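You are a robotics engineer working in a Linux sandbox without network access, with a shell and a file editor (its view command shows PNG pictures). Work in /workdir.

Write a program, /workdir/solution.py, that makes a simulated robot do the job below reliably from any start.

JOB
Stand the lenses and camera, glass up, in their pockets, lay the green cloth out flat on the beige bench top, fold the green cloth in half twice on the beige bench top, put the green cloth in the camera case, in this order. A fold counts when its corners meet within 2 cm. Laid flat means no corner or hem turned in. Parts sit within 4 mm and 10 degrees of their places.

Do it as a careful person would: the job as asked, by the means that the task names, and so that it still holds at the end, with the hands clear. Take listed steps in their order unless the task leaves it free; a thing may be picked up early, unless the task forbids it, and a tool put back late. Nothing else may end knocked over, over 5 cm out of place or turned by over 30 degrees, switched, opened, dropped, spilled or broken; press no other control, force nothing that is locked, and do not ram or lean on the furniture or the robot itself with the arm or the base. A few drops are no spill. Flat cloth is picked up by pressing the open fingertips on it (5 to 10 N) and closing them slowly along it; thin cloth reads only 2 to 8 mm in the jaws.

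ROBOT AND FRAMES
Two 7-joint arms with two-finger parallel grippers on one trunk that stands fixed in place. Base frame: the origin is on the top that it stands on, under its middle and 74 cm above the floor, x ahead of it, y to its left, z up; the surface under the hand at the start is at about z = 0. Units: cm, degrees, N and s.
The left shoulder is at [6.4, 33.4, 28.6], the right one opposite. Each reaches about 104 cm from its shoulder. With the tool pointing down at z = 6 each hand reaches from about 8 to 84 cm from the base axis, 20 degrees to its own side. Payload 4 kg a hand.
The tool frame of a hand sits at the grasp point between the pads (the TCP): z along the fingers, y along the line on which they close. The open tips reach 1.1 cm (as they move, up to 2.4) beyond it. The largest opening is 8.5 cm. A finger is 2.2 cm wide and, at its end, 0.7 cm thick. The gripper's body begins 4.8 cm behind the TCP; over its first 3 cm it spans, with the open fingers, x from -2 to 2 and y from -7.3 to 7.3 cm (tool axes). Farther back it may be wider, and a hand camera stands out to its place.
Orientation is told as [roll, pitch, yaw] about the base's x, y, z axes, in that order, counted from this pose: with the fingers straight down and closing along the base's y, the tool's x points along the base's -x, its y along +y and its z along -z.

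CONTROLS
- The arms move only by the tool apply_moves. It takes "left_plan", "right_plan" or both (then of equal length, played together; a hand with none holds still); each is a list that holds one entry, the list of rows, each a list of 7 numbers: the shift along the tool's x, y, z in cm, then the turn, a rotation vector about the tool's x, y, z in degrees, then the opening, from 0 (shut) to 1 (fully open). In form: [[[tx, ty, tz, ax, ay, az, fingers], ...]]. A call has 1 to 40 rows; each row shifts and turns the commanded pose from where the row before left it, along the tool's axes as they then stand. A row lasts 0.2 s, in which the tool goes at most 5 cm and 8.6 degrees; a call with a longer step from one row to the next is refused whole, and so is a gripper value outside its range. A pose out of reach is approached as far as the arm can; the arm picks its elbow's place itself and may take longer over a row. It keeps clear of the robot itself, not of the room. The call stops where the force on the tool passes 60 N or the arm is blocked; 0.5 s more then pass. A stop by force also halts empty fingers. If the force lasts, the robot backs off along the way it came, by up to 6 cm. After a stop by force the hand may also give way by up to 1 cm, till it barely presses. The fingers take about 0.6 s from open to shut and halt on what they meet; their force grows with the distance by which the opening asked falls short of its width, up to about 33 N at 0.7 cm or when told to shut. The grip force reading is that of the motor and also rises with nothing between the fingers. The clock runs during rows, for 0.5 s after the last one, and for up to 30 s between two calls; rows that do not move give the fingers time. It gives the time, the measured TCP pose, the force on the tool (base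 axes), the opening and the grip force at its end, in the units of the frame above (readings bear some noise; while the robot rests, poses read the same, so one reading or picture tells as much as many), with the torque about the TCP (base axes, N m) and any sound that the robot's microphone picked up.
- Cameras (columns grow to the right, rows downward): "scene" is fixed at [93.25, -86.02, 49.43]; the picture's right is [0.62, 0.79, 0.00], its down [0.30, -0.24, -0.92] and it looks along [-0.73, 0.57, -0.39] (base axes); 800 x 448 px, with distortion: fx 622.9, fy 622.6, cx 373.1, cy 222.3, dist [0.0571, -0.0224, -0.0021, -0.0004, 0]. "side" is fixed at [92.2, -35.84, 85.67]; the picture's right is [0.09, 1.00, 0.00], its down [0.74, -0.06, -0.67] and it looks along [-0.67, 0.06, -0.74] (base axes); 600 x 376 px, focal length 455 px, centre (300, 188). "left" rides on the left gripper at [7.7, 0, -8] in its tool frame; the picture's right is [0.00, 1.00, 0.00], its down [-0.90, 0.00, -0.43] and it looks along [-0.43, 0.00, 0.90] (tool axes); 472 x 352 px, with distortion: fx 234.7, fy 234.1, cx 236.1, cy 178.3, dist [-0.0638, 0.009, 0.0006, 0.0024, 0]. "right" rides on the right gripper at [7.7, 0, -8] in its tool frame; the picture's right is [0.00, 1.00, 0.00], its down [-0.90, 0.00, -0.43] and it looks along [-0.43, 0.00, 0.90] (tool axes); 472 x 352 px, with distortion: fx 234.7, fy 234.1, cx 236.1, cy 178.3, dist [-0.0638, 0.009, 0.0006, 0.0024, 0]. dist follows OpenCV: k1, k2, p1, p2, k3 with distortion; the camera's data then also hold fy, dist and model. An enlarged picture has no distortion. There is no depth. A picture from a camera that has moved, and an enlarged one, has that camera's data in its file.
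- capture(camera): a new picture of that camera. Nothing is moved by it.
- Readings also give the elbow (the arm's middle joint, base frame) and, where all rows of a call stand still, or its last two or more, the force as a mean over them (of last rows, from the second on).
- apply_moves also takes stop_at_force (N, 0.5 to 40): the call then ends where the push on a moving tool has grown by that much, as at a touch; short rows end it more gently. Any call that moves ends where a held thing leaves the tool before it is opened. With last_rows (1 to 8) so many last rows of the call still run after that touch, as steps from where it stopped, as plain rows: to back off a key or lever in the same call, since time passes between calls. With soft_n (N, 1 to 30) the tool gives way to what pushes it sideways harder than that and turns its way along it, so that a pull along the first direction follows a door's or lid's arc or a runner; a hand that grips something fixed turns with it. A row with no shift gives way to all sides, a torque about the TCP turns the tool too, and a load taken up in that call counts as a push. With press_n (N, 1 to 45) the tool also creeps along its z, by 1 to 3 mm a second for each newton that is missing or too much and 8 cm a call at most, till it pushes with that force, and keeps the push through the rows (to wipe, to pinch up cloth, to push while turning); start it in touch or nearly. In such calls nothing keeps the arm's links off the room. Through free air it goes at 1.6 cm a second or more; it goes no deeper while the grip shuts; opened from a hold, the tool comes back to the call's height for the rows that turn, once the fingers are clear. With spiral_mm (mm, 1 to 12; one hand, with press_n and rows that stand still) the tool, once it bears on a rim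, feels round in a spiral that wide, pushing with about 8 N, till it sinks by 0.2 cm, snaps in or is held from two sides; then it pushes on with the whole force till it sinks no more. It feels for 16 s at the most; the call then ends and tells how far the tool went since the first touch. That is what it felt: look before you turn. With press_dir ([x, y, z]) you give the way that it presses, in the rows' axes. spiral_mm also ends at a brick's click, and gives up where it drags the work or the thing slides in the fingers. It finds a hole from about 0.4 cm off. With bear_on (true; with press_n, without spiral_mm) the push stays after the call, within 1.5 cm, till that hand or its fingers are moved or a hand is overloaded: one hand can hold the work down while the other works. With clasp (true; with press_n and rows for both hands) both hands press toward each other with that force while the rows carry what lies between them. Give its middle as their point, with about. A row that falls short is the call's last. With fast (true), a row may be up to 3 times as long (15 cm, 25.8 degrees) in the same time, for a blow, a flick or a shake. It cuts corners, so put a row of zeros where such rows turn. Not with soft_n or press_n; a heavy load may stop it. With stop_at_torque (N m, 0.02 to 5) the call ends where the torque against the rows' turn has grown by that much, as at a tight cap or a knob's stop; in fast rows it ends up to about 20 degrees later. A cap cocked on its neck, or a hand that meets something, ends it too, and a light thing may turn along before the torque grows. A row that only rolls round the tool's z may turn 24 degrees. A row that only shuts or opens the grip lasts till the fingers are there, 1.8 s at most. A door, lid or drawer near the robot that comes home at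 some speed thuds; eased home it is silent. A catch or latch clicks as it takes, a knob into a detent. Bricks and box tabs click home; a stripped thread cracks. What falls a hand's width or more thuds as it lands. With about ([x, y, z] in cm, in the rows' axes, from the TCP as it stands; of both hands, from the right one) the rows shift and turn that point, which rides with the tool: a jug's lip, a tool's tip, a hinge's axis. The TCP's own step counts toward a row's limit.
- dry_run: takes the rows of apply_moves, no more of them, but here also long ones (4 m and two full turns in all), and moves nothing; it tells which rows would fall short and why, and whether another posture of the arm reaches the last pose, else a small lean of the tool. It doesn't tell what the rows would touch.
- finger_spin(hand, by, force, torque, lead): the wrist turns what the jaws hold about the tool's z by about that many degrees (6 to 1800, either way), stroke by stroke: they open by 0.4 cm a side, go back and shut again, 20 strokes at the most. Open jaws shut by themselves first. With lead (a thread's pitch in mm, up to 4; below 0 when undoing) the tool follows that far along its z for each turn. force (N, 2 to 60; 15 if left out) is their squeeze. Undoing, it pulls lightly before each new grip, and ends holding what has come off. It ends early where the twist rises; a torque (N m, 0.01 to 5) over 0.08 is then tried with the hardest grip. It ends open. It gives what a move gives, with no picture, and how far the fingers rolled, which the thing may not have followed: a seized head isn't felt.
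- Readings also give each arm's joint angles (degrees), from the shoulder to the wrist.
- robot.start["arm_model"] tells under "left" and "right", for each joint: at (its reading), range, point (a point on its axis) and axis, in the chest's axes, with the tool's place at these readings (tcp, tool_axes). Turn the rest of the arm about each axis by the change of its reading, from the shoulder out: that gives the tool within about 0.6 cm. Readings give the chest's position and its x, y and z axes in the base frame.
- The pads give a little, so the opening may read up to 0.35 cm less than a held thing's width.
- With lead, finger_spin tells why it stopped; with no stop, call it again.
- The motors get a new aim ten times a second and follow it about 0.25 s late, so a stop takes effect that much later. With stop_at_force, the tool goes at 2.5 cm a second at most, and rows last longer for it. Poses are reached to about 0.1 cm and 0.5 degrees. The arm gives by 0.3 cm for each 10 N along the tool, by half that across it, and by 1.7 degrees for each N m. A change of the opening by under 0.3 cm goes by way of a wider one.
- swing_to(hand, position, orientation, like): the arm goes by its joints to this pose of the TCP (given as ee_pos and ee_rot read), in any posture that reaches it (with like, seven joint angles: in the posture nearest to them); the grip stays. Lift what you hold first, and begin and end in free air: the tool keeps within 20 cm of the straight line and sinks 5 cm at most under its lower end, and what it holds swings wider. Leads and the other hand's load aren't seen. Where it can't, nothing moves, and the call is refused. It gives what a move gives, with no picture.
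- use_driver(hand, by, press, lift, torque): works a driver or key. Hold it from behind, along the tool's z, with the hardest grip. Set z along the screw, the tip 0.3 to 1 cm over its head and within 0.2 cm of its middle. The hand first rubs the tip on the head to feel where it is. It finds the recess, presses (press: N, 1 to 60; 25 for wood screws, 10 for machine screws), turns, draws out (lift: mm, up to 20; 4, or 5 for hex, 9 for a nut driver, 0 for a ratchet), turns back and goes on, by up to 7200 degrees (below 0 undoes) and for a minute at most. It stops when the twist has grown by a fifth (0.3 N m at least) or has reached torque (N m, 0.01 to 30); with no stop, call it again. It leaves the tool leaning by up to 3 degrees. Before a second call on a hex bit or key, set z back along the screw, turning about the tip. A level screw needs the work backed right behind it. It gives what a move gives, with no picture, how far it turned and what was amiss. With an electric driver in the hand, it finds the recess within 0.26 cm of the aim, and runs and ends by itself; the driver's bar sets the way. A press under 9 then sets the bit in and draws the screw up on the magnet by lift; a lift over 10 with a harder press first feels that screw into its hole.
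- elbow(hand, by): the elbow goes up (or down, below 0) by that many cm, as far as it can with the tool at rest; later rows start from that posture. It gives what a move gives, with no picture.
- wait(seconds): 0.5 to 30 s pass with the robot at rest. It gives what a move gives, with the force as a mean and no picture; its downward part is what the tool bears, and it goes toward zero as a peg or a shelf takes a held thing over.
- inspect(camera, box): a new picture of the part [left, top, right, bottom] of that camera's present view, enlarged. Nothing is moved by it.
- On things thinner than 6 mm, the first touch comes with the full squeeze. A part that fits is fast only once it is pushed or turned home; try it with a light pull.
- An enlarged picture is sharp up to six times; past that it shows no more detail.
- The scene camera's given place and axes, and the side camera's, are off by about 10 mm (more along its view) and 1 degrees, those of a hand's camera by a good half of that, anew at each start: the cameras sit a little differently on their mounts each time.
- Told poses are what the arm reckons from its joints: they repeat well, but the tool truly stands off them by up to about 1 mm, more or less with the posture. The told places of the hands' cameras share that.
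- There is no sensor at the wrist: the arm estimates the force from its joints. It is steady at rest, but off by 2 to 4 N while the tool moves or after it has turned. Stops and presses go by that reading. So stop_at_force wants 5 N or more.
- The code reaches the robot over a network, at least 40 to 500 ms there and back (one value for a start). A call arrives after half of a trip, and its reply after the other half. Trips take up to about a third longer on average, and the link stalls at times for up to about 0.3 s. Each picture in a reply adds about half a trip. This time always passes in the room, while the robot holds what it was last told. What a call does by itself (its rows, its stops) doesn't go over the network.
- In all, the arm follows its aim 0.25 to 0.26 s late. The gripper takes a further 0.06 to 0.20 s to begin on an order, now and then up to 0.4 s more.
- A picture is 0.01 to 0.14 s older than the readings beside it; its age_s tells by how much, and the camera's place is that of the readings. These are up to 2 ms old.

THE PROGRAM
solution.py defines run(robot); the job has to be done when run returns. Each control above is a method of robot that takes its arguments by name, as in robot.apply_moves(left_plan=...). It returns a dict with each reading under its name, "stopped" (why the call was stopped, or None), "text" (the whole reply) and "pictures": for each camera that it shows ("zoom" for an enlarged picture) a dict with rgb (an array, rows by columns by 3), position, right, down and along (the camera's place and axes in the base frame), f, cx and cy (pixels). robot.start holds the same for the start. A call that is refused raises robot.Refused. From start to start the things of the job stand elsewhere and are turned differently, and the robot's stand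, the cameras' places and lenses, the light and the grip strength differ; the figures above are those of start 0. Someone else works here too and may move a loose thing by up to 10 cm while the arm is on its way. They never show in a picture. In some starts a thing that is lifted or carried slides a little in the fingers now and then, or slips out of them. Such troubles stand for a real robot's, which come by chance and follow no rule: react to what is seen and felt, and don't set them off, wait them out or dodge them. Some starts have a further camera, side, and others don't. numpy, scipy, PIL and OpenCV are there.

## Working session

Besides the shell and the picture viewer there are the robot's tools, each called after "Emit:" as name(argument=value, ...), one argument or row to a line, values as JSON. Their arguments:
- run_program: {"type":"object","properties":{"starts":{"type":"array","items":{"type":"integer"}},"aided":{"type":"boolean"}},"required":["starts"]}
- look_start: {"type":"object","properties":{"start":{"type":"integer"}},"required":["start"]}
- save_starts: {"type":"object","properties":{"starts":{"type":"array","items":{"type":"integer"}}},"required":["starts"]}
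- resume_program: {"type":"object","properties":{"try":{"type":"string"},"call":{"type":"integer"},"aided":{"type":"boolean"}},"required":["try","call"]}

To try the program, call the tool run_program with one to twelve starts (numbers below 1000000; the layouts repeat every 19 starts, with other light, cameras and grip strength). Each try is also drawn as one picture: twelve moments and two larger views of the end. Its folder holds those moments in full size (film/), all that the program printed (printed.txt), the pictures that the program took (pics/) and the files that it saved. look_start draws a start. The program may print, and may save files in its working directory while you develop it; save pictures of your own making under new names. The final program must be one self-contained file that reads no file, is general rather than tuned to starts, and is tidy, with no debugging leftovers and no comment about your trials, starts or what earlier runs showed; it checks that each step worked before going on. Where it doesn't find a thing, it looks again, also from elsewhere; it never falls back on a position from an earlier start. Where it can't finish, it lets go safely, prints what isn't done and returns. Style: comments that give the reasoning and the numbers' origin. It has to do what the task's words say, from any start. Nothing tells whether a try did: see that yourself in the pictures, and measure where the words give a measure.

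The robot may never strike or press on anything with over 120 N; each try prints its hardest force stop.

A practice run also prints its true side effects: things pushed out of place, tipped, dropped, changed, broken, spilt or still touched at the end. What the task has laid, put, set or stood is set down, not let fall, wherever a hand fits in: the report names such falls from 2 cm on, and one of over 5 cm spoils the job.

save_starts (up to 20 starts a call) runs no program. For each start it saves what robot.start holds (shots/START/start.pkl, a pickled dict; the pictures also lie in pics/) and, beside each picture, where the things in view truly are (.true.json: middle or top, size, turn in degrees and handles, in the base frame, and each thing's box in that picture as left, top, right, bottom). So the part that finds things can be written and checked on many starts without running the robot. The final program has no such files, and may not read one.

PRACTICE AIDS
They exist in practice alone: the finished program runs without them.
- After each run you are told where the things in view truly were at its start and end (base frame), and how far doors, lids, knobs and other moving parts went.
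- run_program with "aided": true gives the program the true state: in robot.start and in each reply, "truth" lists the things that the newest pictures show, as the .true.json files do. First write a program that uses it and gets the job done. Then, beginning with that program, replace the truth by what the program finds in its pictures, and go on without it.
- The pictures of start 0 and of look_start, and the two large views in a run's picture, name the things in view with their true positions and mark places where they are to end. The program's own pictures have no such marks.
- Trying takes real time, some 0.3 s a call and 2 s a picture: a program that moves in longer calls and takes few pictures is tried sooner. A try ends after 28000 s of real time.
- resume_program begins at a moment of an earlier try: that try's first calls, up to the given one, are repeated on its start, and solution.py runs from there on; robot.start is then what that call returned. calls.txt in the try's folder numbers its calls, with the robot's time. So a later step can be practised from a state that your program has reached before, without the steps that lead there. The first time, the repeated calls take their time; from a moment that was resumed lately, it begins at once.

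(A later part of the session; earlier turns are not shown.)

Emit:
run_program(
  starts=[112,113,114,115,116,117,118,119,120,121,122,123],
  aided=true,
)

```text
start 112: the program ran to its end; ended at 370 s after 146 calls; force stops 0; side effects: none; picture: runs/022_start112/film.png
truly, at the start (base frame, cm): silver lens middle [40.3, 7.3, 2.8], turned 90.0 degrees; black lens middle [34.3, 9.9, 3.6], turned -171.0 degrees; gold lens middle [51.9, 13.7, 2.1], turned 24.0 degrees; blue camera middle [44.2, 17.3, 2.0], turned 12.0 degrees; green cloth middle [23.0, -74.4, 2.1], its own corners [[22.8, -83.0, 0.1], [13.1, -77.3, 0.7], [31.6, -66.2, 0.1], [26.5, -80.3, 0.4]], 24% lying open; beige bench top top [16.5, -19.5, 0.0], turned 90.0 degrees; camera case top [39.9, -9.0, 1.3], turned 90.0 degrees; camera kit board middle [36.5, -4.5, 0.5], turned 90.0 degrees; camera case middle [36.5, -9.0, 2.2], turned 90.0 degrees
truly, at the end (base frame, cm): silver lens middle [40.3, 7.3, 2.8], turned 90.0 degrees; black lens middle [34.3, 9.9, 3.6], turned -171.0 degrees; gold lens middle [51.9, 13.7, 2.1], turned 24.0 degrees; blue camera middle [44.2, 17.3, 2.0], turned 12.0 degrees; green cloth middle [39.6, -8.8, 1.6], its own corners [[31.0, -1.4, 2.2], [31.5, -0.6, 2.4], [31.1, -0.4, 1.7], [31.3, -1.5, 2.2]], 26% lying open; beige bench top top [16.5, -19.5, 0.0], turned 90.0 degrees; camera case top [39.9, -9.0, 1.3], turned 90.0 degrees; camera case middle [36.5, -9.0, 2.2], turned 90.0 degrees; camera kit board middle [36.5, -4.5, 0.5], turned 90.0 degrees

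start 113: the program ran to its end; ended at 401 s after 150 calls; force stops 0; side effects: none; picture: runs/022_start113/film.png
truly, at the start (base frame, cm): silver lens middle [40.3, 37.3, 2.8], turned 90.0 degrees; black lens middle [46.7, 45.3, 1.4], turned -180.0 degrees; gold lens middle [35.1, 37.3, 3.0], turned 41.0 degrees; blue camera middle [24.5, 47.5, 2.0], turned -60.0 degrees; green cloth middle [18.5, -43.6, 1.7], its own corners [[18.5, -52.7, 0.1], [9.2, -46.3, 0.4], [28.7, -39.9, 0.1], [20.5, -50.8, 0.1]], 25% lying open; beige bench top top [16.5, 10.5, 0.0], turned 90.0 degrees; camera case top [39.9, 21.0, 1.3], turned 90.0 degrees; camera kit board middle [36.5, 25.5, 0.5], turned 90.0 degrees; camera case middle [36.5, 21.0, 2.2], turned 90.0 degrees
truly, at the end (base frame, cm): silver lens middle [40.3, 37.3, 2.8], turned 90.0 degrees; black lens middle [46.7, 45.3, 1.4], turned -180.0 degrees; gold lens middle [35.1, 37.3, 3.0], turned 41.0 degrees; blue camera middle [24.5, 47.5, 2.0], turned -60.0 degrees; green cloth middle [39.5, 21.7, 1.6], its own corners [[31.5, 29.5, 1.7], [30.7, 30.1, 1.5], [30.8, 30.4, 1.4], [31.6, 29.8, 1.7]], 25% lying open; beige bench top top [16.5, 10.5, 0.0], turned 90.0 degrees; camera case top [39.9, 21.0, 1.3], turned 90.0 degrees; camera case middle [36.5, 21.0, 2.2], turned 90.0 degrees; camera kit board middle [36.5, 25.5, 0.5], turned 90.0 degrees

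start 114: the program ran to its end; ended at 368 s after 141 calls; force stops 0; side effects: none; picture: runs/022_start114/film.png
truly, at the start (base frame, cm): silver lens middle [45.5, 8.2, 2.8], turned -157.0 degrees; black lens middle [30.3, 17.3, 2.7], turned -10.0 degrees; gold lens middle [51.9, 5.3, 3.0], turned 37.0 degrees; blue camera middle [50.6, 14.5, 2.0], turned 2.0 degrees; green cloth middle [27.1, -67.5, 1.6], its own corners [[22.1, -74.5, 0.1], [18.0, -68.2, 0.1], [40.0, -69.1, 0.1], [25.6, -75.7, 0.1]], 27% lying open; beige bench top top [16.5, -19.5, 0.0], turned 90.0 degrees; camera case top [39.9, -9.0, 1.3], turned 90.0 degrees; camera kit board middle [36.5, -4.5, 0.5], turned 90.0 degrees; camera case middle [36.5, -9.0, 2.2], turned 90.0 degrees
truly, at the end (base frame, cm): silver lens middle [45.5, 8.2, 2.8], turned -157.0 degrees; black lens middle [30.3, 17.3, 2.7], turned -10.0 degrees; gold lens middle [51.9, 5.3, 3.0], turned 37.0 degrees; blue camera middle [50.6, 14.5, 2.0], turned 2.0 degrees; green cloth middle [39.8, -8.2, 1.6], its own corners [[31.1, -0.3, 1.9], [30.9, -0.5, 1.9], [30.6, -0.3, 1.4], [31.4, -0.2, 2.0]], 26% lying open; beige bench top top [16.5, -19.5, 0.0], turned 90.0 degrees; camera case top [39.9, -9.0, 1.3], turned 90.0 degrees; camera case middle [36.5, -9.0, 2.2], turned 90.0 degrees; camera kit board middle [36.5, -4.5, 0.5], turned 90.0 degrees

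start 115: the program ran to its end; ended at 462 s after 172 calls; force stops 0; side effects: none; picture: runs/022_start115/film.png
truly, at the start (base frame, cm): silver lens middle [51.8, 7.2, 2.8], turned 45.0 degrees; black lens middle [33.1, 8.6, 3.6], turned 64.0 degrees; gold lens middle [43.8, 23.5, 2.1], turned -167.0 degrees; blue camera middle [40.0, 14.5, 2.0], turned 169.0 degrees; green cloth middle [28.1, -77.1, 1.7], its own corners [[29.9, -85.4, 0.1], [19.5, -80.7, 0.2], [36.5, -66.8, 0.1], [33.5, -82.6, 0.1]], 23% lying open; beige bench top top [16.5, -19.5, 0.0], turned 90.0 degrees; camera case top [39.9, -9.0, 1.3], turned 90.0 degrees; camera kit board middle [36.5, -4.5, 0.5], turned 90.0 degrees; camera case middle [36.5, -9.0, 2.2], turned 90.0 degrees
truly, at the end (base frame, cm): silver lens middle [51.8, 7.2, 2.8], turned 45.0 degrees; black lens middle [33.1, 8.6, 3.6], turned 64.0 degrees; gold lens middle [43.8, 23.5, 2.1], turned -167.0 degrees; blue camera middle [40.0, 14.5, 2.0], turned 169.0 degrees; green cloth middle [39.2, -10.2, 1.6], its own corners [[31.0, -2.5, 1.7], [32.5, -0.6, 1.4], [31.5, -1.0, 2.0], [30.8, -2.7, 1.7]], 27% lying open; beige bench top top [16.5, -19.5, 0.0], turned 90.0 degrees; camera case top [39.9, -9.0, 1.3], turned 90.0 degrees; camera case middle [36.5, -9.0, 2.2], turned 90.0 degrees; camera kit board middle [36.5, -4.5, 0.5], turned 90.0 degrees

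start 116: the program ran to its end; ended at 368 s after 154 calls; force stops 0; side effects: none; picture: runs/022_start116/film.png
truly, at the start (base frame, cm): silver lens middle [42.5, 14.3, 1.9], turned -89.0 degrees; black lens middle [38.0, 8.0, 3.6], turned -99.0 degrees; gold lens middle [54.9, 10.7, 2.1], turned 26.0 degrees; blue camera middle [34.6, 19.2, 2.0], turned 90.0 degrees; green cloth middle [24.6, -73.0, 1.5], its own corners [[24.4, -80.4, 0.1], [15.1, -78.6, 0.1], [33.2, -68.0, 0.1], [28.7, -79.7, 0.2]], 25% lying open; beige bench top top [16.5, -19.5, 0.0], turned 90.0 degrees; camera case top [39.9, -9.0, 1.3], turned 90.0 degrees; camera kit board middle [36.5, -4.5, 0.5], turned 90.0 degrees; camera case middle [36.5, -9.0, 2.2], turned 90.0 degrees
truly, at the end (base frame, cm): silver lens middle [42.5, 14.3, 1.9], turned -89.0 degrees; black lens middle [38.0, 8.0, 3.6], turned -99.0 degrees; gold lens middle [54.9, 10.7, 2.1], turned 26.0 degrees; blue camera middle [34.6, 19.2, 2.0], turned 90.0 degrees; green cloth middle [48.0, -36.3, 0.3], its own corners [[55.9, -44.0, 1.5], [54.0, -46.4, 0.8], [55.5, -45.8, 1.4], [54.9, -43.5, 0.3]], 27% lying open; beige bench top top [16.5, -19.5, 0.0], turned 90.0 degrees; camera case top [39.9, -9.0, 1.3], turned 90.0 degrees; camera kit board middle [36.5, -4.5, 0.5], turned 90.0 degrees; camera case middle [36.5, -9.0, 2.2], turned 90.0 degrees

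start 117: the program ran to its end; ended at 326 s after 121 calls; force stops 0; side effects: none; picture: runs/022_start117/film.png
truly, at the start (base frame, cm): silver lens middle [53.9, 49.9, 1.9], turned -162.0 degrees; black lens middle [36.7, 40.5, 3.6], turned -156.0 degrees; gold lens middle [31.6, 35.6, 3.0], turned 71.0 degrees; blue camera middle [42.8, 44.6, 2.4], turned -61.0 degrees; green cloth middle [23.2, -37.6, 2.0], its own corners [[19.7, -47.1, 0.1], [14.1, -37.3, 0.2], [32.0, -37.2, 0.1], [25.2, -44.0, 0.1]], 22% lying open; beige bench top top [16.5, 10.5, 0.0], turned 90.0 degrees; camera case top [39.9, 21.0, 1.3], turned 90.0 degrees; camera kit board middle [36.5, 25.5, 0.5], turned 90.0 degrees; camera case middle [36.5, 21.0, 2.2], turned 90.0 degrees
truly, at the end (base frame, cm): silver lens middle [53.9, 49.9, 1.9], turned -162.0 degrees; black lens middle [36.7, 40.5, 3.6], turned -156.0 degrees; gold lens middle [31.6, 35.6, 3.0], turned 71.0 degrees; blue camera middle [42.8, 44.6, 2.4], turned -61.0 degrees; green cloth middle [33.5, -40.1, 0.4], its own corners [[41.8, -38.2, 1.4], [28.8, -16.8, 0.1], [48.8, -35.5, 0.1], [34.4, -59.8, 0.1]], 45% lying open; beige bench top top [16.5, 10.5, 0.0], turned 90.0 degrees; camera case top [39.9, 21.0, 1.3], turned 90.0 degrees; camera case middle [36.5, 21.0, 2.2], turned 90.0 degrees; camera kit board middle [36.5, 25.5, 0.5], turned 90.0 degrees

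start 118: the program ran to its end; ended at 407 s after 167 calls; force stops 0; side effects: none; picture: runs/022_start118/film.png
truly, at the start (base frame, cm): silver lens middle [51.7, 13.4, 2.4], turned 142.0 degrees; black lens middle [29.2, 6.0, 3.6], turned -3.0 degrees; gold lens middle [33.8, 15.3, 1.1], turned -179.0 degrees; blue camera middle [26.1, 21.8, 2.0], turned -97.0 degrees; green cloth middle [26.1, -71.9, 1.7], its own corners [[26.2, -82.3, 0.1], [17.0, -76.5, 0.1], [33.8, -69.0, 0.1], [29.9, -76.2, 0.2]], 22% lying open; beige bench top top [16.5, -19.5, 0.0], turned 90.0 degrees; camera case top [39.9, -9.0, 1.3], turned 90.0 degrees; camera kit board middle [36.5, -4.5, 0.5], turned 90.0 degrees; camera case middle [36.5, -9.0, 2.2], turned 90.0 degrees
truly, at the end (base frame, cm): silver lens middle [51.7, 13.4, 2.4], turned 142.0 degrees; black lens middle [29.2, 6.0, 3.6], turned -3.0 degrees; gold lens middle [33.8, 15.3, 1.1], turned -179.0 degrees; blue camera middle [26.1, 21.8, 2.0], turned -97.0 degrees; green cloth middle [39.6, -8.7, 2.0], its own corners [[31.3, -0.6, 2.5], [30.9, -0.3, 1.4], [30.5, -0.8, 2.0], [31.3, -0.9, 2.3]], 24% lying open; beige bench top top [16.5, -19.5, 0.0], turned 90.0 degrees; camera case top [39.9, -9.0, 1.3], turned 90.0 degrees; camera case middle [36.5, -9.0, 2.2], turned 90.0 degrees; camera kit board middle [36.5, -4.5, 0.5], turned 90.0 degrees

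start 119: the program ran to its end; ended at 458 s after 175 calls; force stops 0; side effects: none; picture: runs/022_start119/film.png
truly, at the start (base frame, cm): silver lens middle [45.8, 10.8, 2.8], turned 53.0 degrees; black lens middle [27.7, 6.5, 3.6], turned -69.0 degrees; gold lens middle [54.3, 6.0, 2.1], turned 79.0 degrees; blue camera middle [29.8, 21.2, 2.0], turned 48.0 degrees; green cloth middle [21.8, -78.6, 2.0], its own corners [[21.3, -86.5, 0.1], [12.6, -82.6, 1.3], [27.6, -73.3, 0.3], [23.7, -85.7, 0.1]], 19% lying open; beige bench top top [16.5, -19.5, 0.0], turned 90.0 degrees; camera case top [39.9, -9.0, 1.3], turned 90.0 degrees; camera kit board middle [36.5, -4.5, 0.5], turned 90.0 degrees; camera case middle [36.5, -9.0, 2.2], turned 90.0 degrees
truly, at the end (base frame, cm): silver lens middle [45.8, 10.8, 2.8], turned 53.0 degrees; black lens middle [27.7, 6.5, 3.6], turned -69.0 degrees; gold lens middle [54.3, 6.0, 2.1], turned 79.0 degrees; blue camera middle [29.8, 21.2, 2.0], turned 48.0 degrees; green cloth middle [34.1, -43.0, 0.1], its own corners [[15.3, -58.4, 0.9], [21.7, -27.6, 1.3], [52.8, -26.5, 0.2], [49.5, -60.4, 1.2]], 95% lying open; beige bench top top [16.5, -19.5, 0.0], turned 90.0 degrees; camera case top [39.9, -9.0, 1.3], turned 90.0 degrees; camera kit board middle [36.5, -4.5, 0.5], turned 90.0 degrees; camera case middle [36.5, -9.0, 2.2], turned 90.0 degrees

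start 120: the program ran to its end; ended at 344 s after 145 calls; force stops 0; side effects: none; picture: runs/022_start120/film.png
truly, at the start (base frame, cm): silver lens middle [44.6, 14.4, 1.9], turned 19.0 degrees; black lens middle [51.6, 14.8, 1.4], turned -175.0 degrees; gold lens middle [33.3, 14.7, 1.1], turned -179.0 degrees; blue camera middle [55.5, 5.9, 2.0], turned 180.0 degrees; green cloth middle [28.1, -74.6, 1.9], its own corners [[26.9, -81.3, 0.1], [18.8, -74.3, 0.1], [39.7, -71.5, 0.1], [30.5, -81.5, 0.2]], 22% lying open; beige bench top top [16.5, -19.5, 0.0], turned 90.0 degrees; camera case top [39.9, -9.0, 1.3], turned 90.0 degrees; camera kit board middle [36.5, -4.5, 0.5], turned 90.0 degrees; camera case middle [36.5, -9.0, 2.2], turned 90.0 degrees
truly, at the end (base frame, cm): silver lens middle [44.6, 14.4, 1.9], turned 19.0 degrees; black lens middle [51.6, 14.8, 1.4], turned -175.0 degrees; gold lens middle [33.3, 14.7, 1.1], turned -179.0 degrees; blue camera middle [55.5, 5.9, 2.0], turned 180.0 degrees; green cloth middle [36.9, -39.3, 0.2], its own corners [[21.1, -27.2, 1.0], [20.3, -56.3, 0.3], [55.5, -55.6, 0.1], [51.1, -21.0, 0.1]], 88% lying open; beige bench top top [16.5, -19.5, 0.0], turned 90.0 degrees; camera case top [39.9, -9.0, 1.3], turned 90.0 degrees; camera kit board middle [36.5, -4.5, 0.5], turned 90.0 degrees; camera case middle [36.5, -9.0, 2.2], turned 90.0 degrees

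start 121: the program ran to its end; ended at 396 s after 150 calls; force stops 0; side effects: none; picture: runs/022_start121/film.png
truly, at the start (base frame, cm): silver lens middle [48.7, 40.1, 2.8], turned -154.0 degrees; black lens middle [21.4, 36.6, 3.6], turned -179.0 degrees; gold lens middle [40.2, 41.5, 3.0], turned -92.0 degrees; blue camera middle [35.6, 39.5, 2.9], turned -159.0 degrees; green cloth middle [28.6, -42.7, 1.8], its own corners [[27.4, -50.4, 0.1], [19.2, -44.1, 0.3], [39.7, -37.8, 0.1], [30.5, -50.1, 0.2]], 26% lying open; beige bench top top [16.5, 10.5, 0.0], turned 90.0 degrees; camera case top [39.9, 21.0, 1.3], turned 90.0 degrees; camera kit board middle [36.5, 25.5, 0.5], turned 90.0 degrees; camera case middle [36.5, 21.0, 2.2], turned 90.0 degrees
truly, at the end (base frame, cm): silver lens middle [48.7, 40.1, 2.8], turned -154.0 degrees; black lens middle [21.4, 36.6, 3.6], turned -179.0 degrees; gold lens middle [40.2, 41.5, 3.0], turned -92.0 degrees; blue camera middle [35.6, 39.5, 2.9], turned -159.0 degrees; green cloth middle [39.7, 22.0, 1.6], its own corners [[31.2, 29.9, 1.6], [30.9, 29.9, 1.5], [30.5, 29.9, 1.4], [31.7, 30.1, 1.7]], 26% lying open; beige bench top top [16.5, 10.5, 0.0], turned 90.0 degrees; camera case top [39.9, 21.0, 1.3], turned 90.0 degrees; camera case middle [36.5, 21.0, 2.2], turned 90.0 degrees; camera kit board middle [36.5, 25.5, 0.5], turned 90.0 degrees

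start 122: the program ran to its end; ended at 408 s after 168 calls; force stops 0; side effects: none; picture: runs/022_start122/film.png
truly, at the start (base frame, cm): silver lens middle [35.2, 43.5, 2.4], turned -64.0 degrees; black lens middle [25.1, 37.3, 3.6], turned 90.0 degrees; gold lens middle [32.8, 35.4, 3.0], turned 102.0 degrees; blue camera middle [42.6, 45.4, 1.5], turned -87.0 degrees; green cloth middle [22.5, -44.7, 1.7], its own corners [[17.1, -51.1, 0.1], [12.2, -42.0, 0.1], [34.3, -44.4, 0.1], [21.1, -51.2, 2.8]], 24% lying open; beige bench top top [16.5, 10.5, 0.0], turned 90.0 degrees; camera case top [39.9, 21.0, 1.3], turned 90.0 degrees; camera kit board middle [36.5, 25.5, 0.5], turned 90.0 degrees; camera case middle [36.5, 21.0, 2.2], turned 90.0 degrees
truly, at the end (base frame, cm): silver lens middle [35.2, 43.5, 2.4], turned -64.0 degrees; black lens middle [25.1, 37.3, 3.6], turned 90.0 degrees; gold lens middle [32.8, 35.4, 3.0], turned 102.0 degrees; blue camera middle [42.6, 45.4, 1.5], turned -87.0 degrees; green cloth middle [39.5, 21.4, 1.6], its own corners [[31.0, 29.4, 1.6], [31.3, 30.0, 1.5], [31.0, 30.2, 1.4], [31.5, 29.7, 1.6]], 26% lying open; beige bench top top [16.5, 10.5, 0.0], turned 90.0 degrees; camera case top [39.9, 21.0, 1.3], turned 90.0 degrees; camera case middle [36.5, 21.0, 2.2], turned 90.0 degrees; camera kit board middle [36.5, 25.5, 0.5], turned 90.0 degrees

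start 123: the program ran to its end; ended at 309 s after 116 calls; force stops 1, the hardest at 60 N; side effects: none; picture: runs/022_start123/film.png
truly, at the start (base frame, cm): silver lens middle [40.1, 47.8, 1.9], turned 0.0 degrees; black lens middle [35.3, 44.7, 1.4], turned 0.0 degrees; gold lens middle [36.4, 54.1, 2.1], turned 20.0 degrees; blue camera middle [55.5, 36.3, 2.4], turned -109.0 degrees; green cloth middle [24.8, -38.3, 1.6], its own corners [[21.4, -46.1, 0.1], [14.0, -38.5, 1.0], [39.0, -30.8, 0.1], [25.1, -45.9, 0.3]], 28% lying open; beige bench top top [16.5, 10.5, 0.0], turned 90.0 degrees; camera case top [39.9, 21.0, 1.3], turned 90.0 degrees; camera kit board middle [36.5, 25.5, 0.5], turned 90.0 degrees; camera case middle [36.5, 21.0, 2.2], turned 90.0 degrees
truly, at the end (base frame, cm): silver lens middle [40.1, 47.8, 1.9], turned 0.0 degrees; black lens middle [35.3, 44.7, 1.4], turned 0.0 degrees; gold lens middle [36.4, 54.1, 2.1], turned 20.0 degrees; blue camera middle [55.5, 36.3, 2.4], turned -109.0 degrees; green cloth middle [22.9, -32.5, 1.2], its own corners [[26.1, -30.4, 4.1], [28.6, -31.5, 1.3], [22.4, -39.6, 0.6], [27.2, -36.4, 0.2]], 18% lying open; beige bench top top [16.5, 10.5, 0.0], turned 90.0 degrees; camera case top [39.9, 21.0, 1.3], turned 90.0 degrees; camera case middle [36.5, 21.0, 2.2], turned 90.0 degrees; camera kit board middle [36.5, 25.5, 0.5], turned 90.0 degrees
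```

```bash
cd /workdir/dev; cp -r ../src src_022; python3 sum.py 022; cat sum.py
```

```text
112 [heap>0 0.24] R t59 ^ L s40 a108 ^ C.15 s30 [shak>1 0.98] ^ L R [halv>2 0.51 m0.3] C.18 ^ ^ L [quar>3 0.26 m1.5] C.33 [pack>4 0.26 m1.2]
113 [heap>0 0.25] R t79 l ^ L s40 a109 C.15 s33 [shak>1 1.0] L R [halv>2 0.51 m0.5] C.19 L [quar>3 0.26 m1.1] C.3 [pack>4 0.25 m1.2]
114 [heap>0 0.27] R t76 L s40 a106 C.17 s30 [shak>1 0.99] L R [halv>2 0.52 m0.5] C.2 L [quar>3 0.26 m1.0] C.29 [pack>4 0.26 m1.0]
115 [heap>0 0.23] R t82 t80 t81 L s40 a108 C.18 s33 [shak>0 0.98] ^ l R L [lay_>1 0.99] ^ ^ L R [halv>2 0.51 m1.2] ^ C.18 L [quar>3 0.27 m3.1] ^ C.3 [pack>0 0.27 m2.7]
116 [heap>0 0.25] R t76 t76 L L s40 a98 ^ C.17 s30 [shak>0 0.91] l r l r L R [lay_>1 0.98] L R [halv>2 0.51 m1.6] C.2 L [quar>0 0.27 m3.1]
117 [heap>0 0.22] ^ ^ R t99 l L s39 a110 C.17 s29 [shak>0 0.91] R t101 ^ L s39 a97 !the lowest point wasn't the next [shak>0 0.45]
118 [heap>0 0.22] R t97 l L s40 a106 C.2 s30 [shak>0 0.98] ^ ^ L r R [lay_>1 0.97] L R [halv>2 0.51 m0.9] C.2 L [quar>3 0.26 m1.2] C.32 [pack>0 0.24 m1.2]
119 [heap>0 0.19] R t95 L L s40 a101 ^ C.17 s32 [shak>0 0.91] ^ L R R [lay_>0 0.94] ^ ^ L R [lay_>0 0.93] ^ R t121 L s39 a103 ^ C.21 s32 [shak>0 0.95]
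120 [heap>0 0.22] ^ R t96 ^ L s40 a112 !the corner doesn't come to hang o [shak>0 0.3] ^ ^ R t104 ^ L s40 a108 C.16 s29 [shak>0 0.88]
121 [heap>0 0.26] R t92 l L s40 a111 C.16 s32 [shak>1 0.98] L R [halv>2 0.51 m0.6] C.19 ^ ^ L [quar>3 0.25 m0.8] C.32 [pack>4 0.26 m1.3]
122 [heap>0 0.24] R t82 l l ?the fingers get no fi t95 ^ L s40 a108 C.17 s33 [shak>1 0.98] L R [halv>2 0.51 m0.5] C.21 ^ L [quar>3 0.26 m0.9] C.32 [pack>4 0.26 m0.8]
123 [heap>0 0.28] R t96 t95 L s40 a108 !the corner doesn't come to hang o [shak>0 0.43] R t79 L !stopped in row 17 (right hand): t !the left hand fell short of its a [shak>0 0.18]
import sys,re,glob
for d in sorted(glob.glob(f'/workdir/runs/{sys.argv[1]}_start*'),key=lambda d:int(d.split('start')[1])):
    s=d.split('start')[1]
    if len(sys.argv)>2 and s not in sys.argv[2:]: continue
    out=[]; op=''
    for l in open(d+'/log.txt'):
        if l.startswith('VARIANT'): out.append(l[8:].strip()+' ::')
        if l.startswith('CLOTH'): op=l.split(']]')[1].split()[1]
        if l.startswith('Looking'): out.append('!'+l[15:48].strip())
        if l.startswith(('tail','apex')): out.append(l[0]+re.search(r'angle=np.float64\((\d+)',l)[1])
        if l.startswith('stretched'): out.append('s%.0f'%float(l.split()[1]))
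        if l.startswith('clamp'): out.append('C'+l.split()[2][1:])
        if l.startswith('Trouble'): out.append('?'+l[9:30].strip())
        if l.startswith('regrip'): out.append('^')
        if l.startswith('pinch'): w=l.split(); out.append(w[1][0].upper()+('' if float(w[3])>14 else '(%d)'%float(w[3])) if float(w[2])>0.04 else w[1][0])
        if l.startswith('SURVEY'): w=l.split(); out.append(f'[{w[1][:4]}>{w[3]} {op}'+(' m'+w[5] if w[1] in('halve','quarter','pack','shift') else '')+']')
        if l.startswith(('EXC','END')): out.append(l[:12].strip())
    print(s,' '.join(out))
```

```bash
cd /workdir/dev; cat u19.py; python3 u19.py 022 sha,lay 112 113 114 115 116 117 118 119 120 121 122 123
```

```text
# crops of each SURVEY view of the given starts
from dv import *
import re
ims=[]; keys=sys.argv[2].split(',')
for s in sys.argv[3:]:
    d=f'/workdir/runs/{sys.argv[1]}_start{s}'; V=views(d.split('/')[-1])
    for l in open(d+'/log.txt'):
        m=re.match(r'\s+view (\d+)',l)
        if m: n=int(m[1])
        if l.startswith('CLOTH'): k=np.array(eval(l[6:l.index(']]')+2])); op=l.split(']]')[1].split()[1]
        if l.startswith('SURVEY') and l.split()[1][:3] in keys:
            v=V[n]; im=v.rgb[:,:,::-1].copy(); r=cloth_rim(v); lo,hi=r.min(0),r.max(0); h=(hi-lo).max()/2+8; c=(lo+hi)/2; S=310/(2*h)
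            im=cv2.warpAffine(im,np.array([[S,0,155-S*c[0]],[0,S,155-S*c[1]]]),(310,310),flags=cv2.INTER_CUBIC)
            im=np.clip(im*(150/np.median(im[130:180,130:180,1])),0,255).astype(np.uint8)
            dots(im,(v.pixels(k)-c)*S+155,(0,0,255),r=2)
            w=l.split(); cv2.putText(im,f'{s} {w[1][:4]}>{w[3]} {op}',(70,160),0,.6,(0,0,0),2); ims.append(im)
mont(ims,'/workdir/dev/m.png',5,310,310)
```

View /workdir/dev/m.png

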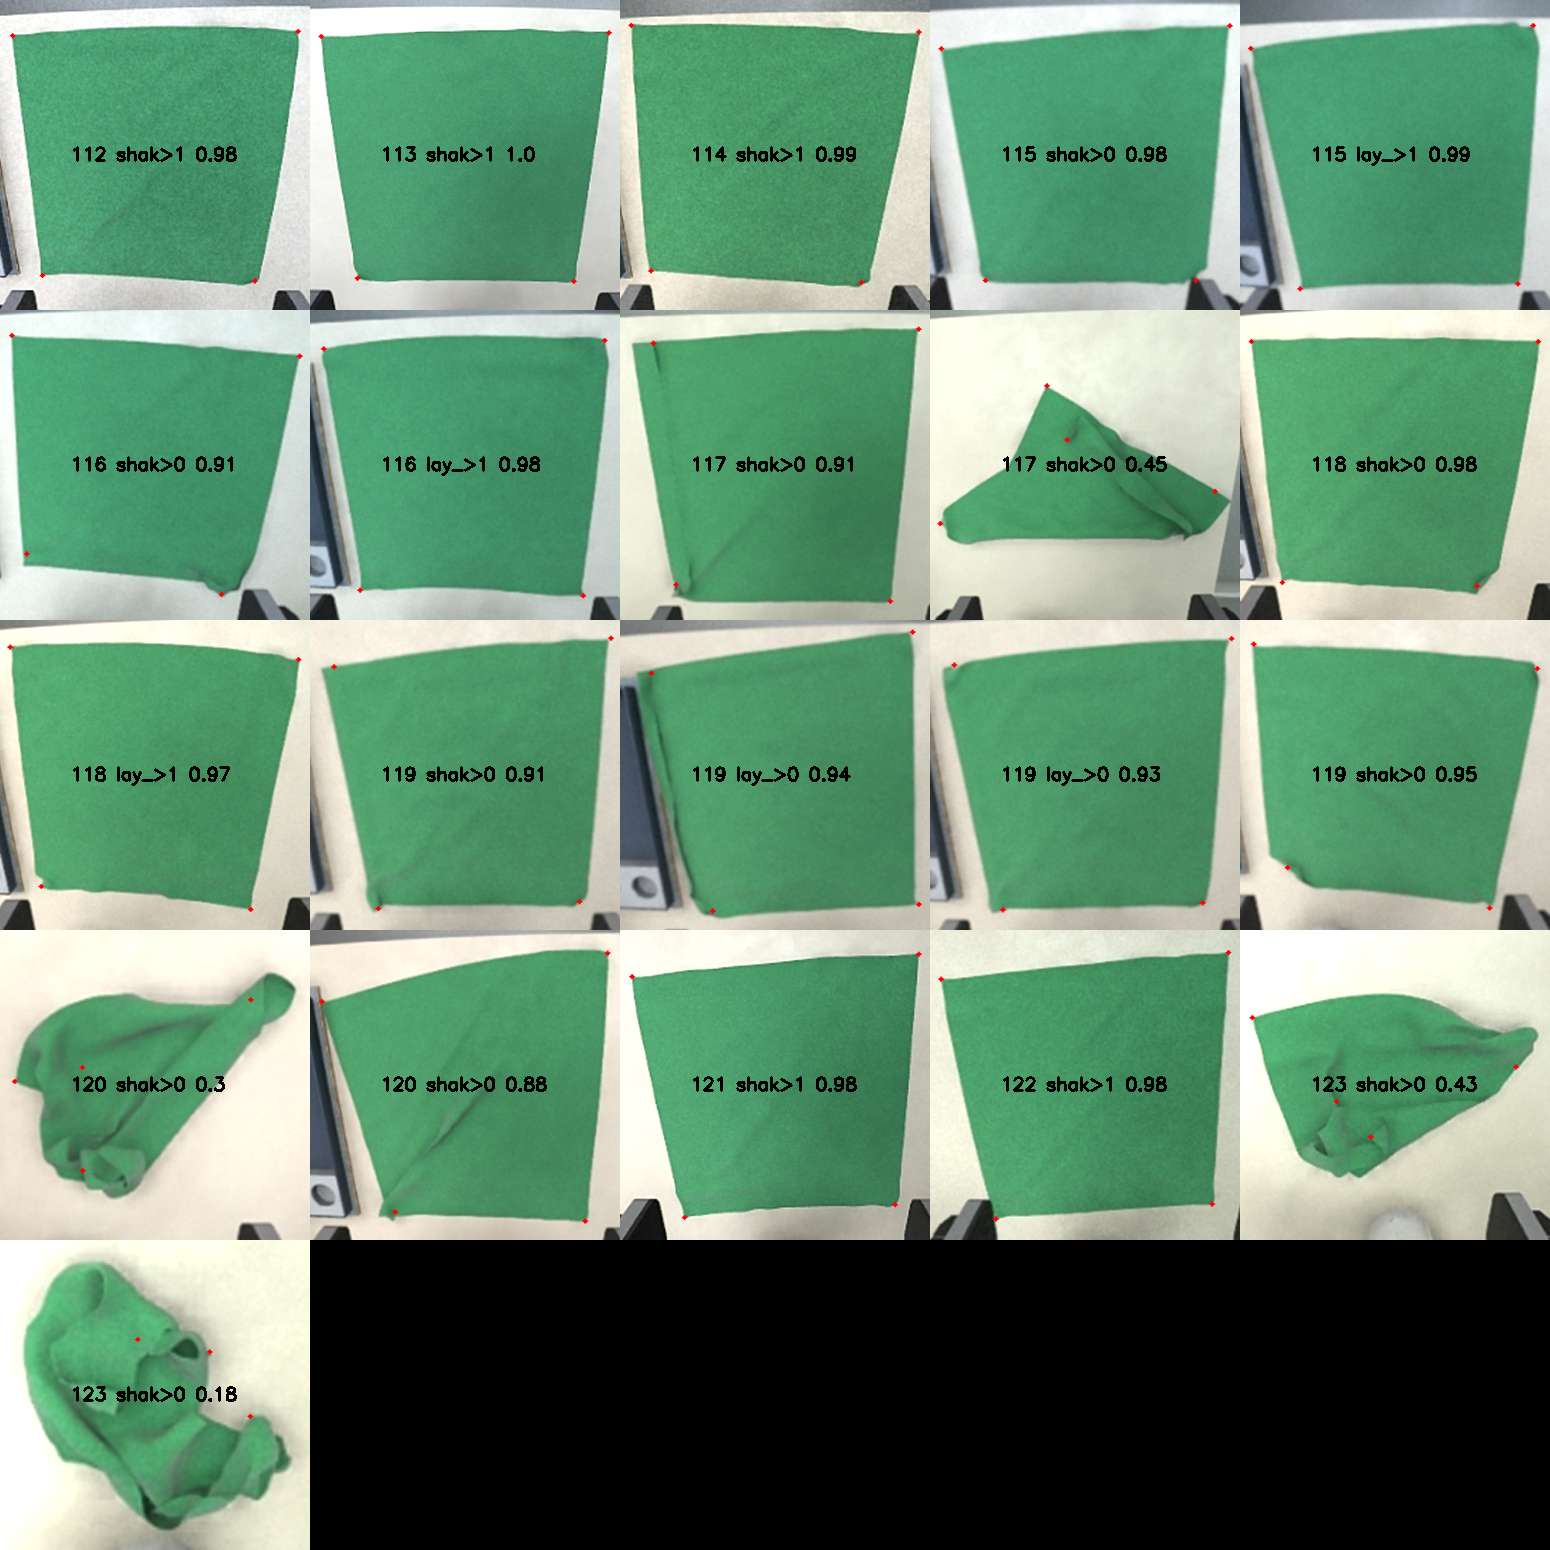

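```bash
cd /workdir/runs; for s in 120 123; do echo == $s; grep -n "" 022_start$s/log.txt | sed -n '/apex/,/Looking/p' | sed -E 's/np.float64//g; s/array//g' | cut -c1-250 | head -32; done; grep -n -B14 -A14 "stopped in row" 022_start123/log.txt | sed -E 's/np.float64//g; s/array//g'| cut -c1-270 | head -60
```

```text
== 120
73:apex Tip(place=([ 50.7 , -43.56,   0.  ]), inward=(188.82935201589885), angle=(112.94153094828869)) 27.486847818888243
74:   #59 146s/475 apply l [ 38.89 -25.5    6.08] F[-5. -6.  3.] w0.20 g23 el[29.  9. 55.] 
75:take {'right': Pinch(spot=([ 43.8 , -44.57,   0.  ]), way=-83.29370507371931, opening=8.0, at_edge=False, drop=0.0, route=())} 1.5227387239784627 [(([ 0., -0.,  0.]), -173.2937050737193)]
76:   #60 150s/489 apply r [ 43.83 -44.56   6.26] F[-0.  0.  1.] w8.04 g0 el[ 26. -44.  64.] 
77:   view 21 right #61
78:shift_in [ 1.  -0.4 -0. ] 13.469999 228.33
79:   #62 152s/497 apply r [ 44.79 -44.99   1.93] F[0. 0. 2.] w8.04 g0 el[ 30. -45.  61.] 
80:   #63 154s/505 apply r [ 44.85 -45.     1.35] F[-0. -0.  8.] w8.12 g3 el[ 31. -45.  60.] 
81:   #64 156s/518 apply r [ 54.59 -41.48   1.37] F[-4. -0.  9.] w8.04 g3 el[ 35. -42.  57.] 
82:   #65 157s/525 apply r [ 54.76 -41.44   3.26] F[1. 0. 0.] w8.08 g0 el[ 34. -42.  58.] stopped in row 2 (right hand): the held thing left the tool; the commanded pose is now the measured one
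83:   #66 160s/541 apply r [ 45.13 -40.92  23.82] F[ 1.  1. -1.] w8.52 g0 el[ 10. -36.  70.] 
84:   view 22 right #67
85:   #68 162s/547 apply l [ 40.42 -25.49   8.13] F[-4. -6.  2.] w0.20 g23 el[29. 10. 55.] 
86:take {'right': Pinch(spot=([ 52.19, -40.51,   0.  ]), way=-68.47985917237412, opening=8.0, at_edge=False, drop=0.0, route=())} 1.1372304016236765 [(([ 0., -0.,  0.]), -158.47985917237412)]
87:   #69 164s/558 apply r [ 52.19 -40.6    6.22] F[-1.  0.  3.] w8.04 g0 el[ 31. -43.  61.] 
88:   view 23 right #70
89:shift_in [ 0.2  0.  -0. ] 4.37 234.47
90:   #71 166s/565 apply r [ 52.28 -40.57   2.03] F[-1. -0.  2.] w8.04 g0 el[ 34. -43.  58.] 
91:   #72 168s/579 apply r [ 52.49 -40.54   1.34] F[-0.  0. 11.] w8.12 g5 el[ 34. -43.  58.] 
92:   #73 170s/586 apply r [ 53.91 -37.84   1.39] F[-3. -1. 11.] w7.96 g3 el[ 36. -39.  58.] 
93:   #74 171s/591 apply r [ 53.95 -37.77   3.7 ] F[1. 0. 2.] w8.12 g0 el[ 34. -39.  59.] stopped in row 2 (right hand): the held thing left the tool; the commanded pose is now the measured one
94:   #75 174s/604 apply r [ 45.17 -37.72  23.83] F[-0. -0. -1.] w8.48 g0 el[ 10. -35.  70.] 
95:   view 24 right #76
96:   #77 176s/610 apply l [ 42.47 -25.46  10.07] F[-2. -6.  4.] w0.20 g23 el[30. 11. 55.] 
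97:take {'right': Pinch(spot=([ 51.49, -38.08,   0.  ]), way=-82.57821792133328, opening=8.0, at_edge=False, drop=0.0, route=())} 1.1918086512405883 [(([ 0., -0.,  0.]), -172.57821792133328)]
98:   #78 178s/623 apply r [ 51.51 -38.03   6.28] F[-1.  0.  1.] w8.00 g0 el[ 31. -40.  61.] 
99:   view 25 right #79
100:shift_in [ 0.5  0.1 -0. ] 2.3999999 228.14000000000001
101:   #80 180s/631 apply r [ 51.97 -38.04   2.01] F[-1.  0.  2.] w8.00 g0 el[ 34. -40.  59.] 
102:   #81 182s/638 apply r [ 52.01 -38.08   1.38] F[-2. -0.  9.] w8.08 g2 el[ 35. -40.  59.] 
103:   #82 183s/644 apply r [ 54.11 -37.07   1.39] F[-3. -1.  9.] w8.12 g3 el[ 36. -38.  58.] 
104:   #83 184s/649 apply r [ 54.01 -37.06   5.02] F[-0. -0. -1.] w8.00 g0 el[ 34. -38.  60.] 
== 123
70:apex Tip(place=([ 51.31, -34.51,   0.  ]), inward=(190.40627444717006), angle=(108.35453792196721)) 27.25108290330136
71:   #57 163s/489 apply l [ 38.26 -17.85   6.11] F[0. 2. 1.] w0.17 g27 el[31. 16. 57.] 
72:take {'right': Pinch(spot=([ 44.32, -35.72,   0.  ]), way=-80.83474879809009, opening=8.0, at_edge=False, drop=0.0, route=())} 1.5823530877102407 [(([ 0., -0.,  0.]), -170.8347487980901)]
73:   #58 167s/505 apply r [ 44.32 -35.68   6.26] F[ 1. -1.  0.] w8.05 g0 el[ 28. -33.  64.] 
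74:   view 21 right #59
75:shift_in [ 0.9 -0.1 -0. ] 6.0899997 231.03
76:   #60 169s/516 apply r [ 45.2  -35.86   2.03] F[ 1. -0.  0.] w8.01 g0 el[ 32. -33.  62.] 
77:   #61 172s/525 apply r [ 45.25 -35.85   1.4 ] F[-1. -1.  8.] w8.12 g3 el[ 33. -33.  61.] 
78:   #62 174s/542 apply r [ 54.5  -34.63   1.4 ] F[-3. -0.  8.] w8.15 g3 el[ 36. -31.  58.] 
79:   #63 176s/549 apply r [ 54.53 -34.56   3.2 ] F[-1. -1.  0.] w8.05 g0 el[ 35. -31.  59.] stopped in row 2 (right hand): the held thing left the tool; the commanded pose is now the measured one
80:   #64 180s/569 apply r [ 45.17 -34.62  23.82] F[-1. -2. -0.] w8.50 g0 el[  9. -33.  70.] 
81:   view 22 right #65
82:   #66 181s/579 apply l [ 37.23 -17.85   8.12] F[-0. -1.  0.] w0.17 g27 el[30. 16. 59.] 
83:take {'right': Pinch(spot=([ 54.72, -34.18,   0.  ]), way=-87.57087749116948, opening=8.0, at_edge=False, drop=0.0, route=())} 1.0322901585617683 [(([ 0., -0.,  0.]), -177.57087749116948)]
84:   #67 184s/591 apply r [ 54.73 -34.16   6.24] F[ 0. -1. -0.] w8.01 g0 el[ 34. -30.  60.] 
85:   view 23 right #68
86:shift_in [-0.7  0.6 -0. ] 8.53 228.66
87:   #69 187s/603 apply r [ 53.99 -33.59   2.08] F[ 0. -2.  1.] w8.05 g0 el[ 36. -31.  58.] 
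88:   #70 189s/613 apply r [ 54.12 -33.59   1.42] F[-1. -1.  8.] w8.12 g3 el[ 36. -31.  58.] 
89:   #71 190s/621 apply r [ 53.15 -33.35   1.42] F[ 2. -0.  7.] w8.12 g3 el[ 36. -30.  58.] 
90:   #72 192s/629 apply r [ 52.99 -33.28   3.2 ] F[-0. -0. -1.] w8.05 g0 el[ 35. -30.  59.] stopped in row 2 (right hand): the held thing left the tool; the commanded pose is now the measured one
91:   #73 196s/643 apply r [ 45.2  -33.81  23.95] F[ 1. -1.  0.] w8.50 g0 el[  9. -33.  70.] 
92:   view 24 right #74
93:   #75 198s/652 apply l [ 38.11 -17.84  10.12] F[-1.  1. -0.] w0.17 g27 el[30. 17. 59.] 
94:take {'right': Pinch(spot=([ 52.74, -32.85,   0.  ]), way=-83.21802520746411, opening=8.0, at_edge=False, drop=0.0, route=())} 1.1397833531976869 [(([ 0., -0.,  0.]), -173.2180252074641)]
95:   #76 200s/663 apply r [ 52.81 -32.75   6.25] F[1. 0. 0.] w8.01 g0 el[ 33. -31.  61.] 
96:   view 25 right #77
97:shift_in [ 0.  0. -0.] 0.65999997 228.81
98:   #78 203s/673 apply r [ 52.69 -32.89   1.96] F[1. 0. 0.] w8.01 g0 el[ 35. -31.  59.] 
99:   #79 205s/681 apply r [ 52.83 -32.82   1.39] F[-0. -2.  8.] w8.15 g3 el[ 36. -31.  58.] 
100:   #80 207s/688 apply r [ 53.65 -32.04   1.4 ] F[-2. -2.  9.] w8.15 g4 el[ 36. -30.  58.] 
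101:   #81 208s/693 apply r [ 53.66 -31.97   3.28] F[ 2. -1.  1.] w8.05 g1 el[ 35. -30.  59.] stopped in row 2 (right hand): the held thing left the tool; the commanded pose is now the measured one
65-stretched 39.88063296323942
66-   #53 153s/447 apply l [ 29.11 -18.87   4.32] F[ 0. -0.  2.] w0.17 g27 el[22.  4. 55.] r [ 29.11 -57.88   4.26] F[0. 1. 1.] w0.17 g27 el[ 25. -46.  64.] 
67-   #54 157s/463 apply r [ 26.67 -57.82  10.17] F[-0. -2. -1.] w4.09 g0 el[ 20. -42.  67.] 
68-   #55 160s/477 apply r [ 42.21 -37.55  27.88] F[-0. -0.  0.] w8.50 g0 el[  5. -34.  71.] 
69-   view 20 right #56
70-apex Tip(place=([ 51.31, -34.51,   0.  ]), inward=(190.40627444717006), angle=(108.35453792196721)) 27.25108290330136
71-   #57 163s/489 apply l [ 38.26 -17.85   6.11] F[0. 2. 1.] w0.17 g27 el[31. 16. 57.] 
72-take {'right': Pinch(spot=([ 44.32, -35.72,   0.  ]), way=-80.83474879809009, opening=8.0, at_edge=False, drop=0.0, route=())} 1.5823530877102407 [(([ 0., -0.,  0.]), -170.8347487980901)]
73-   #58 167s/505 apply r [ 44.32 -35.68   6.26] F[ 1. -1.  0.] w8.05 g0 el[ 28. -33.  64.] 
74-   view 21 right #59
75-shift_in [ 0.9 -0.1 -0. ] 6.0899997 231.03
76-   #60 169s/516 apply r [ 45.2  -35.86   2.03] F[ 1. -0.  0.] w8.01 g0 el[ 32. -33.  62.] 
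77-   #61 172s/525 apply r [ 45.25 -35.85   1.4 ] F[-1. -1.  8.] w8.12 g3 el[ 33. -33.  61.] 
78-   #62 174s/542 apply r [ 54.5  -34.63   1.4 ] F[-3. -0.  8.] w8.15 g3 el[ 36. -31.  58.] 
79:   #63 176s/549 apply r [ 54.53 -34.56   3.2 ] F[-1. -1.  0.] w8.05 g0 el[ 35. -31.  59.] stopped in row 2 (right hand): the held thing left the tool; the commanded pose is now the measured one
80-   #64 180s/569 apply r [ 45.17 -34.62  23.82] F[-1. -2. -0.] w8.50 g0 el[  9. -33.  70.] 
81-   view 22 right #65
82-   #66 181s/579 apply l [ 37.23 -17.85   8.12] F[-0. -1.  0.] w0.17 g27 el[30. 16. 59.] 
83-take {'right': Pinch(spot=([ 54.72, -34.18,   0.  ]), way=-87.57087749116948, opening=8.0, at_edge=False, drop=0.0, route=())} 1.0322901585617683 [(([ 0., -0.,  0.]), -177.57087749116948)]
84-   #67 184s/591 apply r [ 54.73 -34.16   6.24] F[ 0. -1. -0.] w8.01 g0 el[ 34. -30.  60.] 
85-   view 23 right #68
86-shift_in [-0.7  0.6 -0. ] 8.53 228.66
87-   #69 187s/603 apply r [ 53.99 -33.59   2.08] F[ 0. -2.  1.] w8.05 g0 el[ 36. -31.  58.] 
88-   #70 189s/613 apply r [ 54.12 -33.59   1.42] F[-1. -1.  8.] w8.12 g3 el[ 36. -31.  58.] 
89-   #71 190s/621 apply r [ 53.15 -33.35   1.42] F[ 2. -0.  7.] w8.12 g3 el[ 36. -30.  58.] 
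90:   #72 192s/629 apply r [ 52.99 -33.28   3.2 ] F[-0. -0. -1.] w8.05 g0 el[ 35. -30.  59.] stopped in row 2 (right hand): the held thing left the tool; the commanded pose is now the measured one
91-   #73 196s/643 apply r [ 45.2  -33.81  23.95] F[ 1. -1.  0.] w8.50 g0 el[  9. -33.  70.] 
92-   view 24 right #74
93-   #75 198s/652 apply l [ 38.11 -17.84  10.12] F[-1.  1. -0.] w0.17 g27 el[30. 17. 59.] 
94-take {'right': Pinch(spot=([ 52.74, -32.85,   0.  ]), way=-83.21802520746411, opening=8.0, at_edge=False, drop=0.0, route=())} 1.1397833531976869 [(([ 0., -0.,  0.]), -173.2180252074641)]
95-   #76 200s/663 apply r [ 52.81 -32.75   6.25] F[1. 0. 0.] w8.01 g0 el[ 33. -31.  61.] 
96-   view 25 right #77
97-shift_in [ 0.  0. -0.] 0.65999997 228.81
98-   #78 203s/673 apply r [ 52.69 -32.89   1.96] F[1. 0. 0.] w8.01 g0 el[ 35. -31.  59.] 
99-   #79 205s/681 apply r [ 52.83 -32.82   1.39] F[-0. -2.  8.] w8.15 g3 el[ 36. -31.  58.] 
100-   #80 207s/688 apply r [ 53.65 -32.04   1.4 ] F[-2. -2.  9.] w8.15 g4 el[ 36. -30.  58.] 
101:   #81 208s/693 apply r [ 53.66 -31.97   3.28] F[ 2. -1.  1.] w8.05 g1 el[ 35. -30.  59.] stopped in row 2 (right hand): the held thing left the tool; the commanded pose is now the measured one
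102-   #82 212s/706 apply r [ 45.16 -31.9   23.87] F[ 0. -1.  0.] w8.50 g0 el[  9. -33.  71.] 
103-   view 26 right #83
104-Looking again: the corner doesn't come to hang over the edge.
105-   #84 214s/718 apply r [ 45.19 -42.05  29.8 ] F[-0.  0. -1.] w4.03 g0 el[  8. -33.  71.] 
106-   #85 219s/752 apply l [ 26.04 -25.95   5.18] F[1. 2. 4.] w0.17 g27 el[23.  7. 57.] 
107-   #86 222s/769 apply l [ 22.96 -25.95  11.88] F[ 2.  0. -0.] w4.03 g0 el[19. 10. 61.] 
108-   #87 227s/775 apply l [40.07 14.94 30.04] F[-0. -0. -0.] w8.50 g0 el[15. 32. 70.] 
109-   #88 230s/780 apply r [ 38.17 -24.55  36.88] F[ 1. -1.  0.] w8.47 g0 el[  7. -33.  71.] 
110-   view 27 right #89
111-CLOTH [[24.0, -28.3, 2.6], [38.6, -14.6, 0.3], [32.2, -46.9, 0.1], [27.9, -24.1, 0.1]] 4.2 0.43 
112-SURVEY shake_out -> 0 miss 32.9 area 549 gaps [1.15 2.54 0.61 0.35] sides [37.22  2.2  35.24 21.09] wav 5.47 [[18.2, -19.4], [37.2, -51.4], [35.9, -49.6], [38.7, -14.5]]
113-take {'right': Pinch(spot=([ 35.65, -35.92,   0.  ]), way=(243.17563054023248), opening=3.2, at_edge=False, drop=0.0, route=())} 2.1595672746858097 [(([ 1.81,  3.57, -0.  ]), 153.1756305402325)]
114-   #90 236s/788 apply r [ 35.41 -35.88   7.42] F[ 0.  1. -1.] w3.18 g0 el[ 24. -32.  66.] 
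115-   view 28 right #91
--
123-   #97 255s/921 apply r [ 33.02 -23.98  18.36] F[ 0. -0. -1.] w0.17 g27 el[ 11. -31.  70.] 
124-   #98 258s/934 apply r [ 24.61 -38.33  24.33] F[ 1.  0. -1.] w0.17 g26 el[  6. -33.  71.] 
125-   #99 261s/952 apply l [ 43.24 -22.96  24.03] F[-1.  3.  2.] w8.50 g0 el[26. 14. 60.] 
126-   view 29 left #100
127-tail Tip(place=([ 33.35, -34.93,   0.  ]), inward=(174.98377548594127), angle=(79.92901678268521))
128-take {'left': Pinch(spot=([ 31.44, -33.02,   0.  ]), way=(134.98377548594127), opening=4.1, at_edge=True, drop=0.13, route=())} 14.559560799607487 [(([-10.06,  12.57,   0.  ]), -134.760883649283)]
129-   #101 268s/978 apply l [ 32.84 -34.57   7.43] F[0. 2. 2.] w4.09 g0 el[26. -1. 42.] 
130-   view 30 left #102
```

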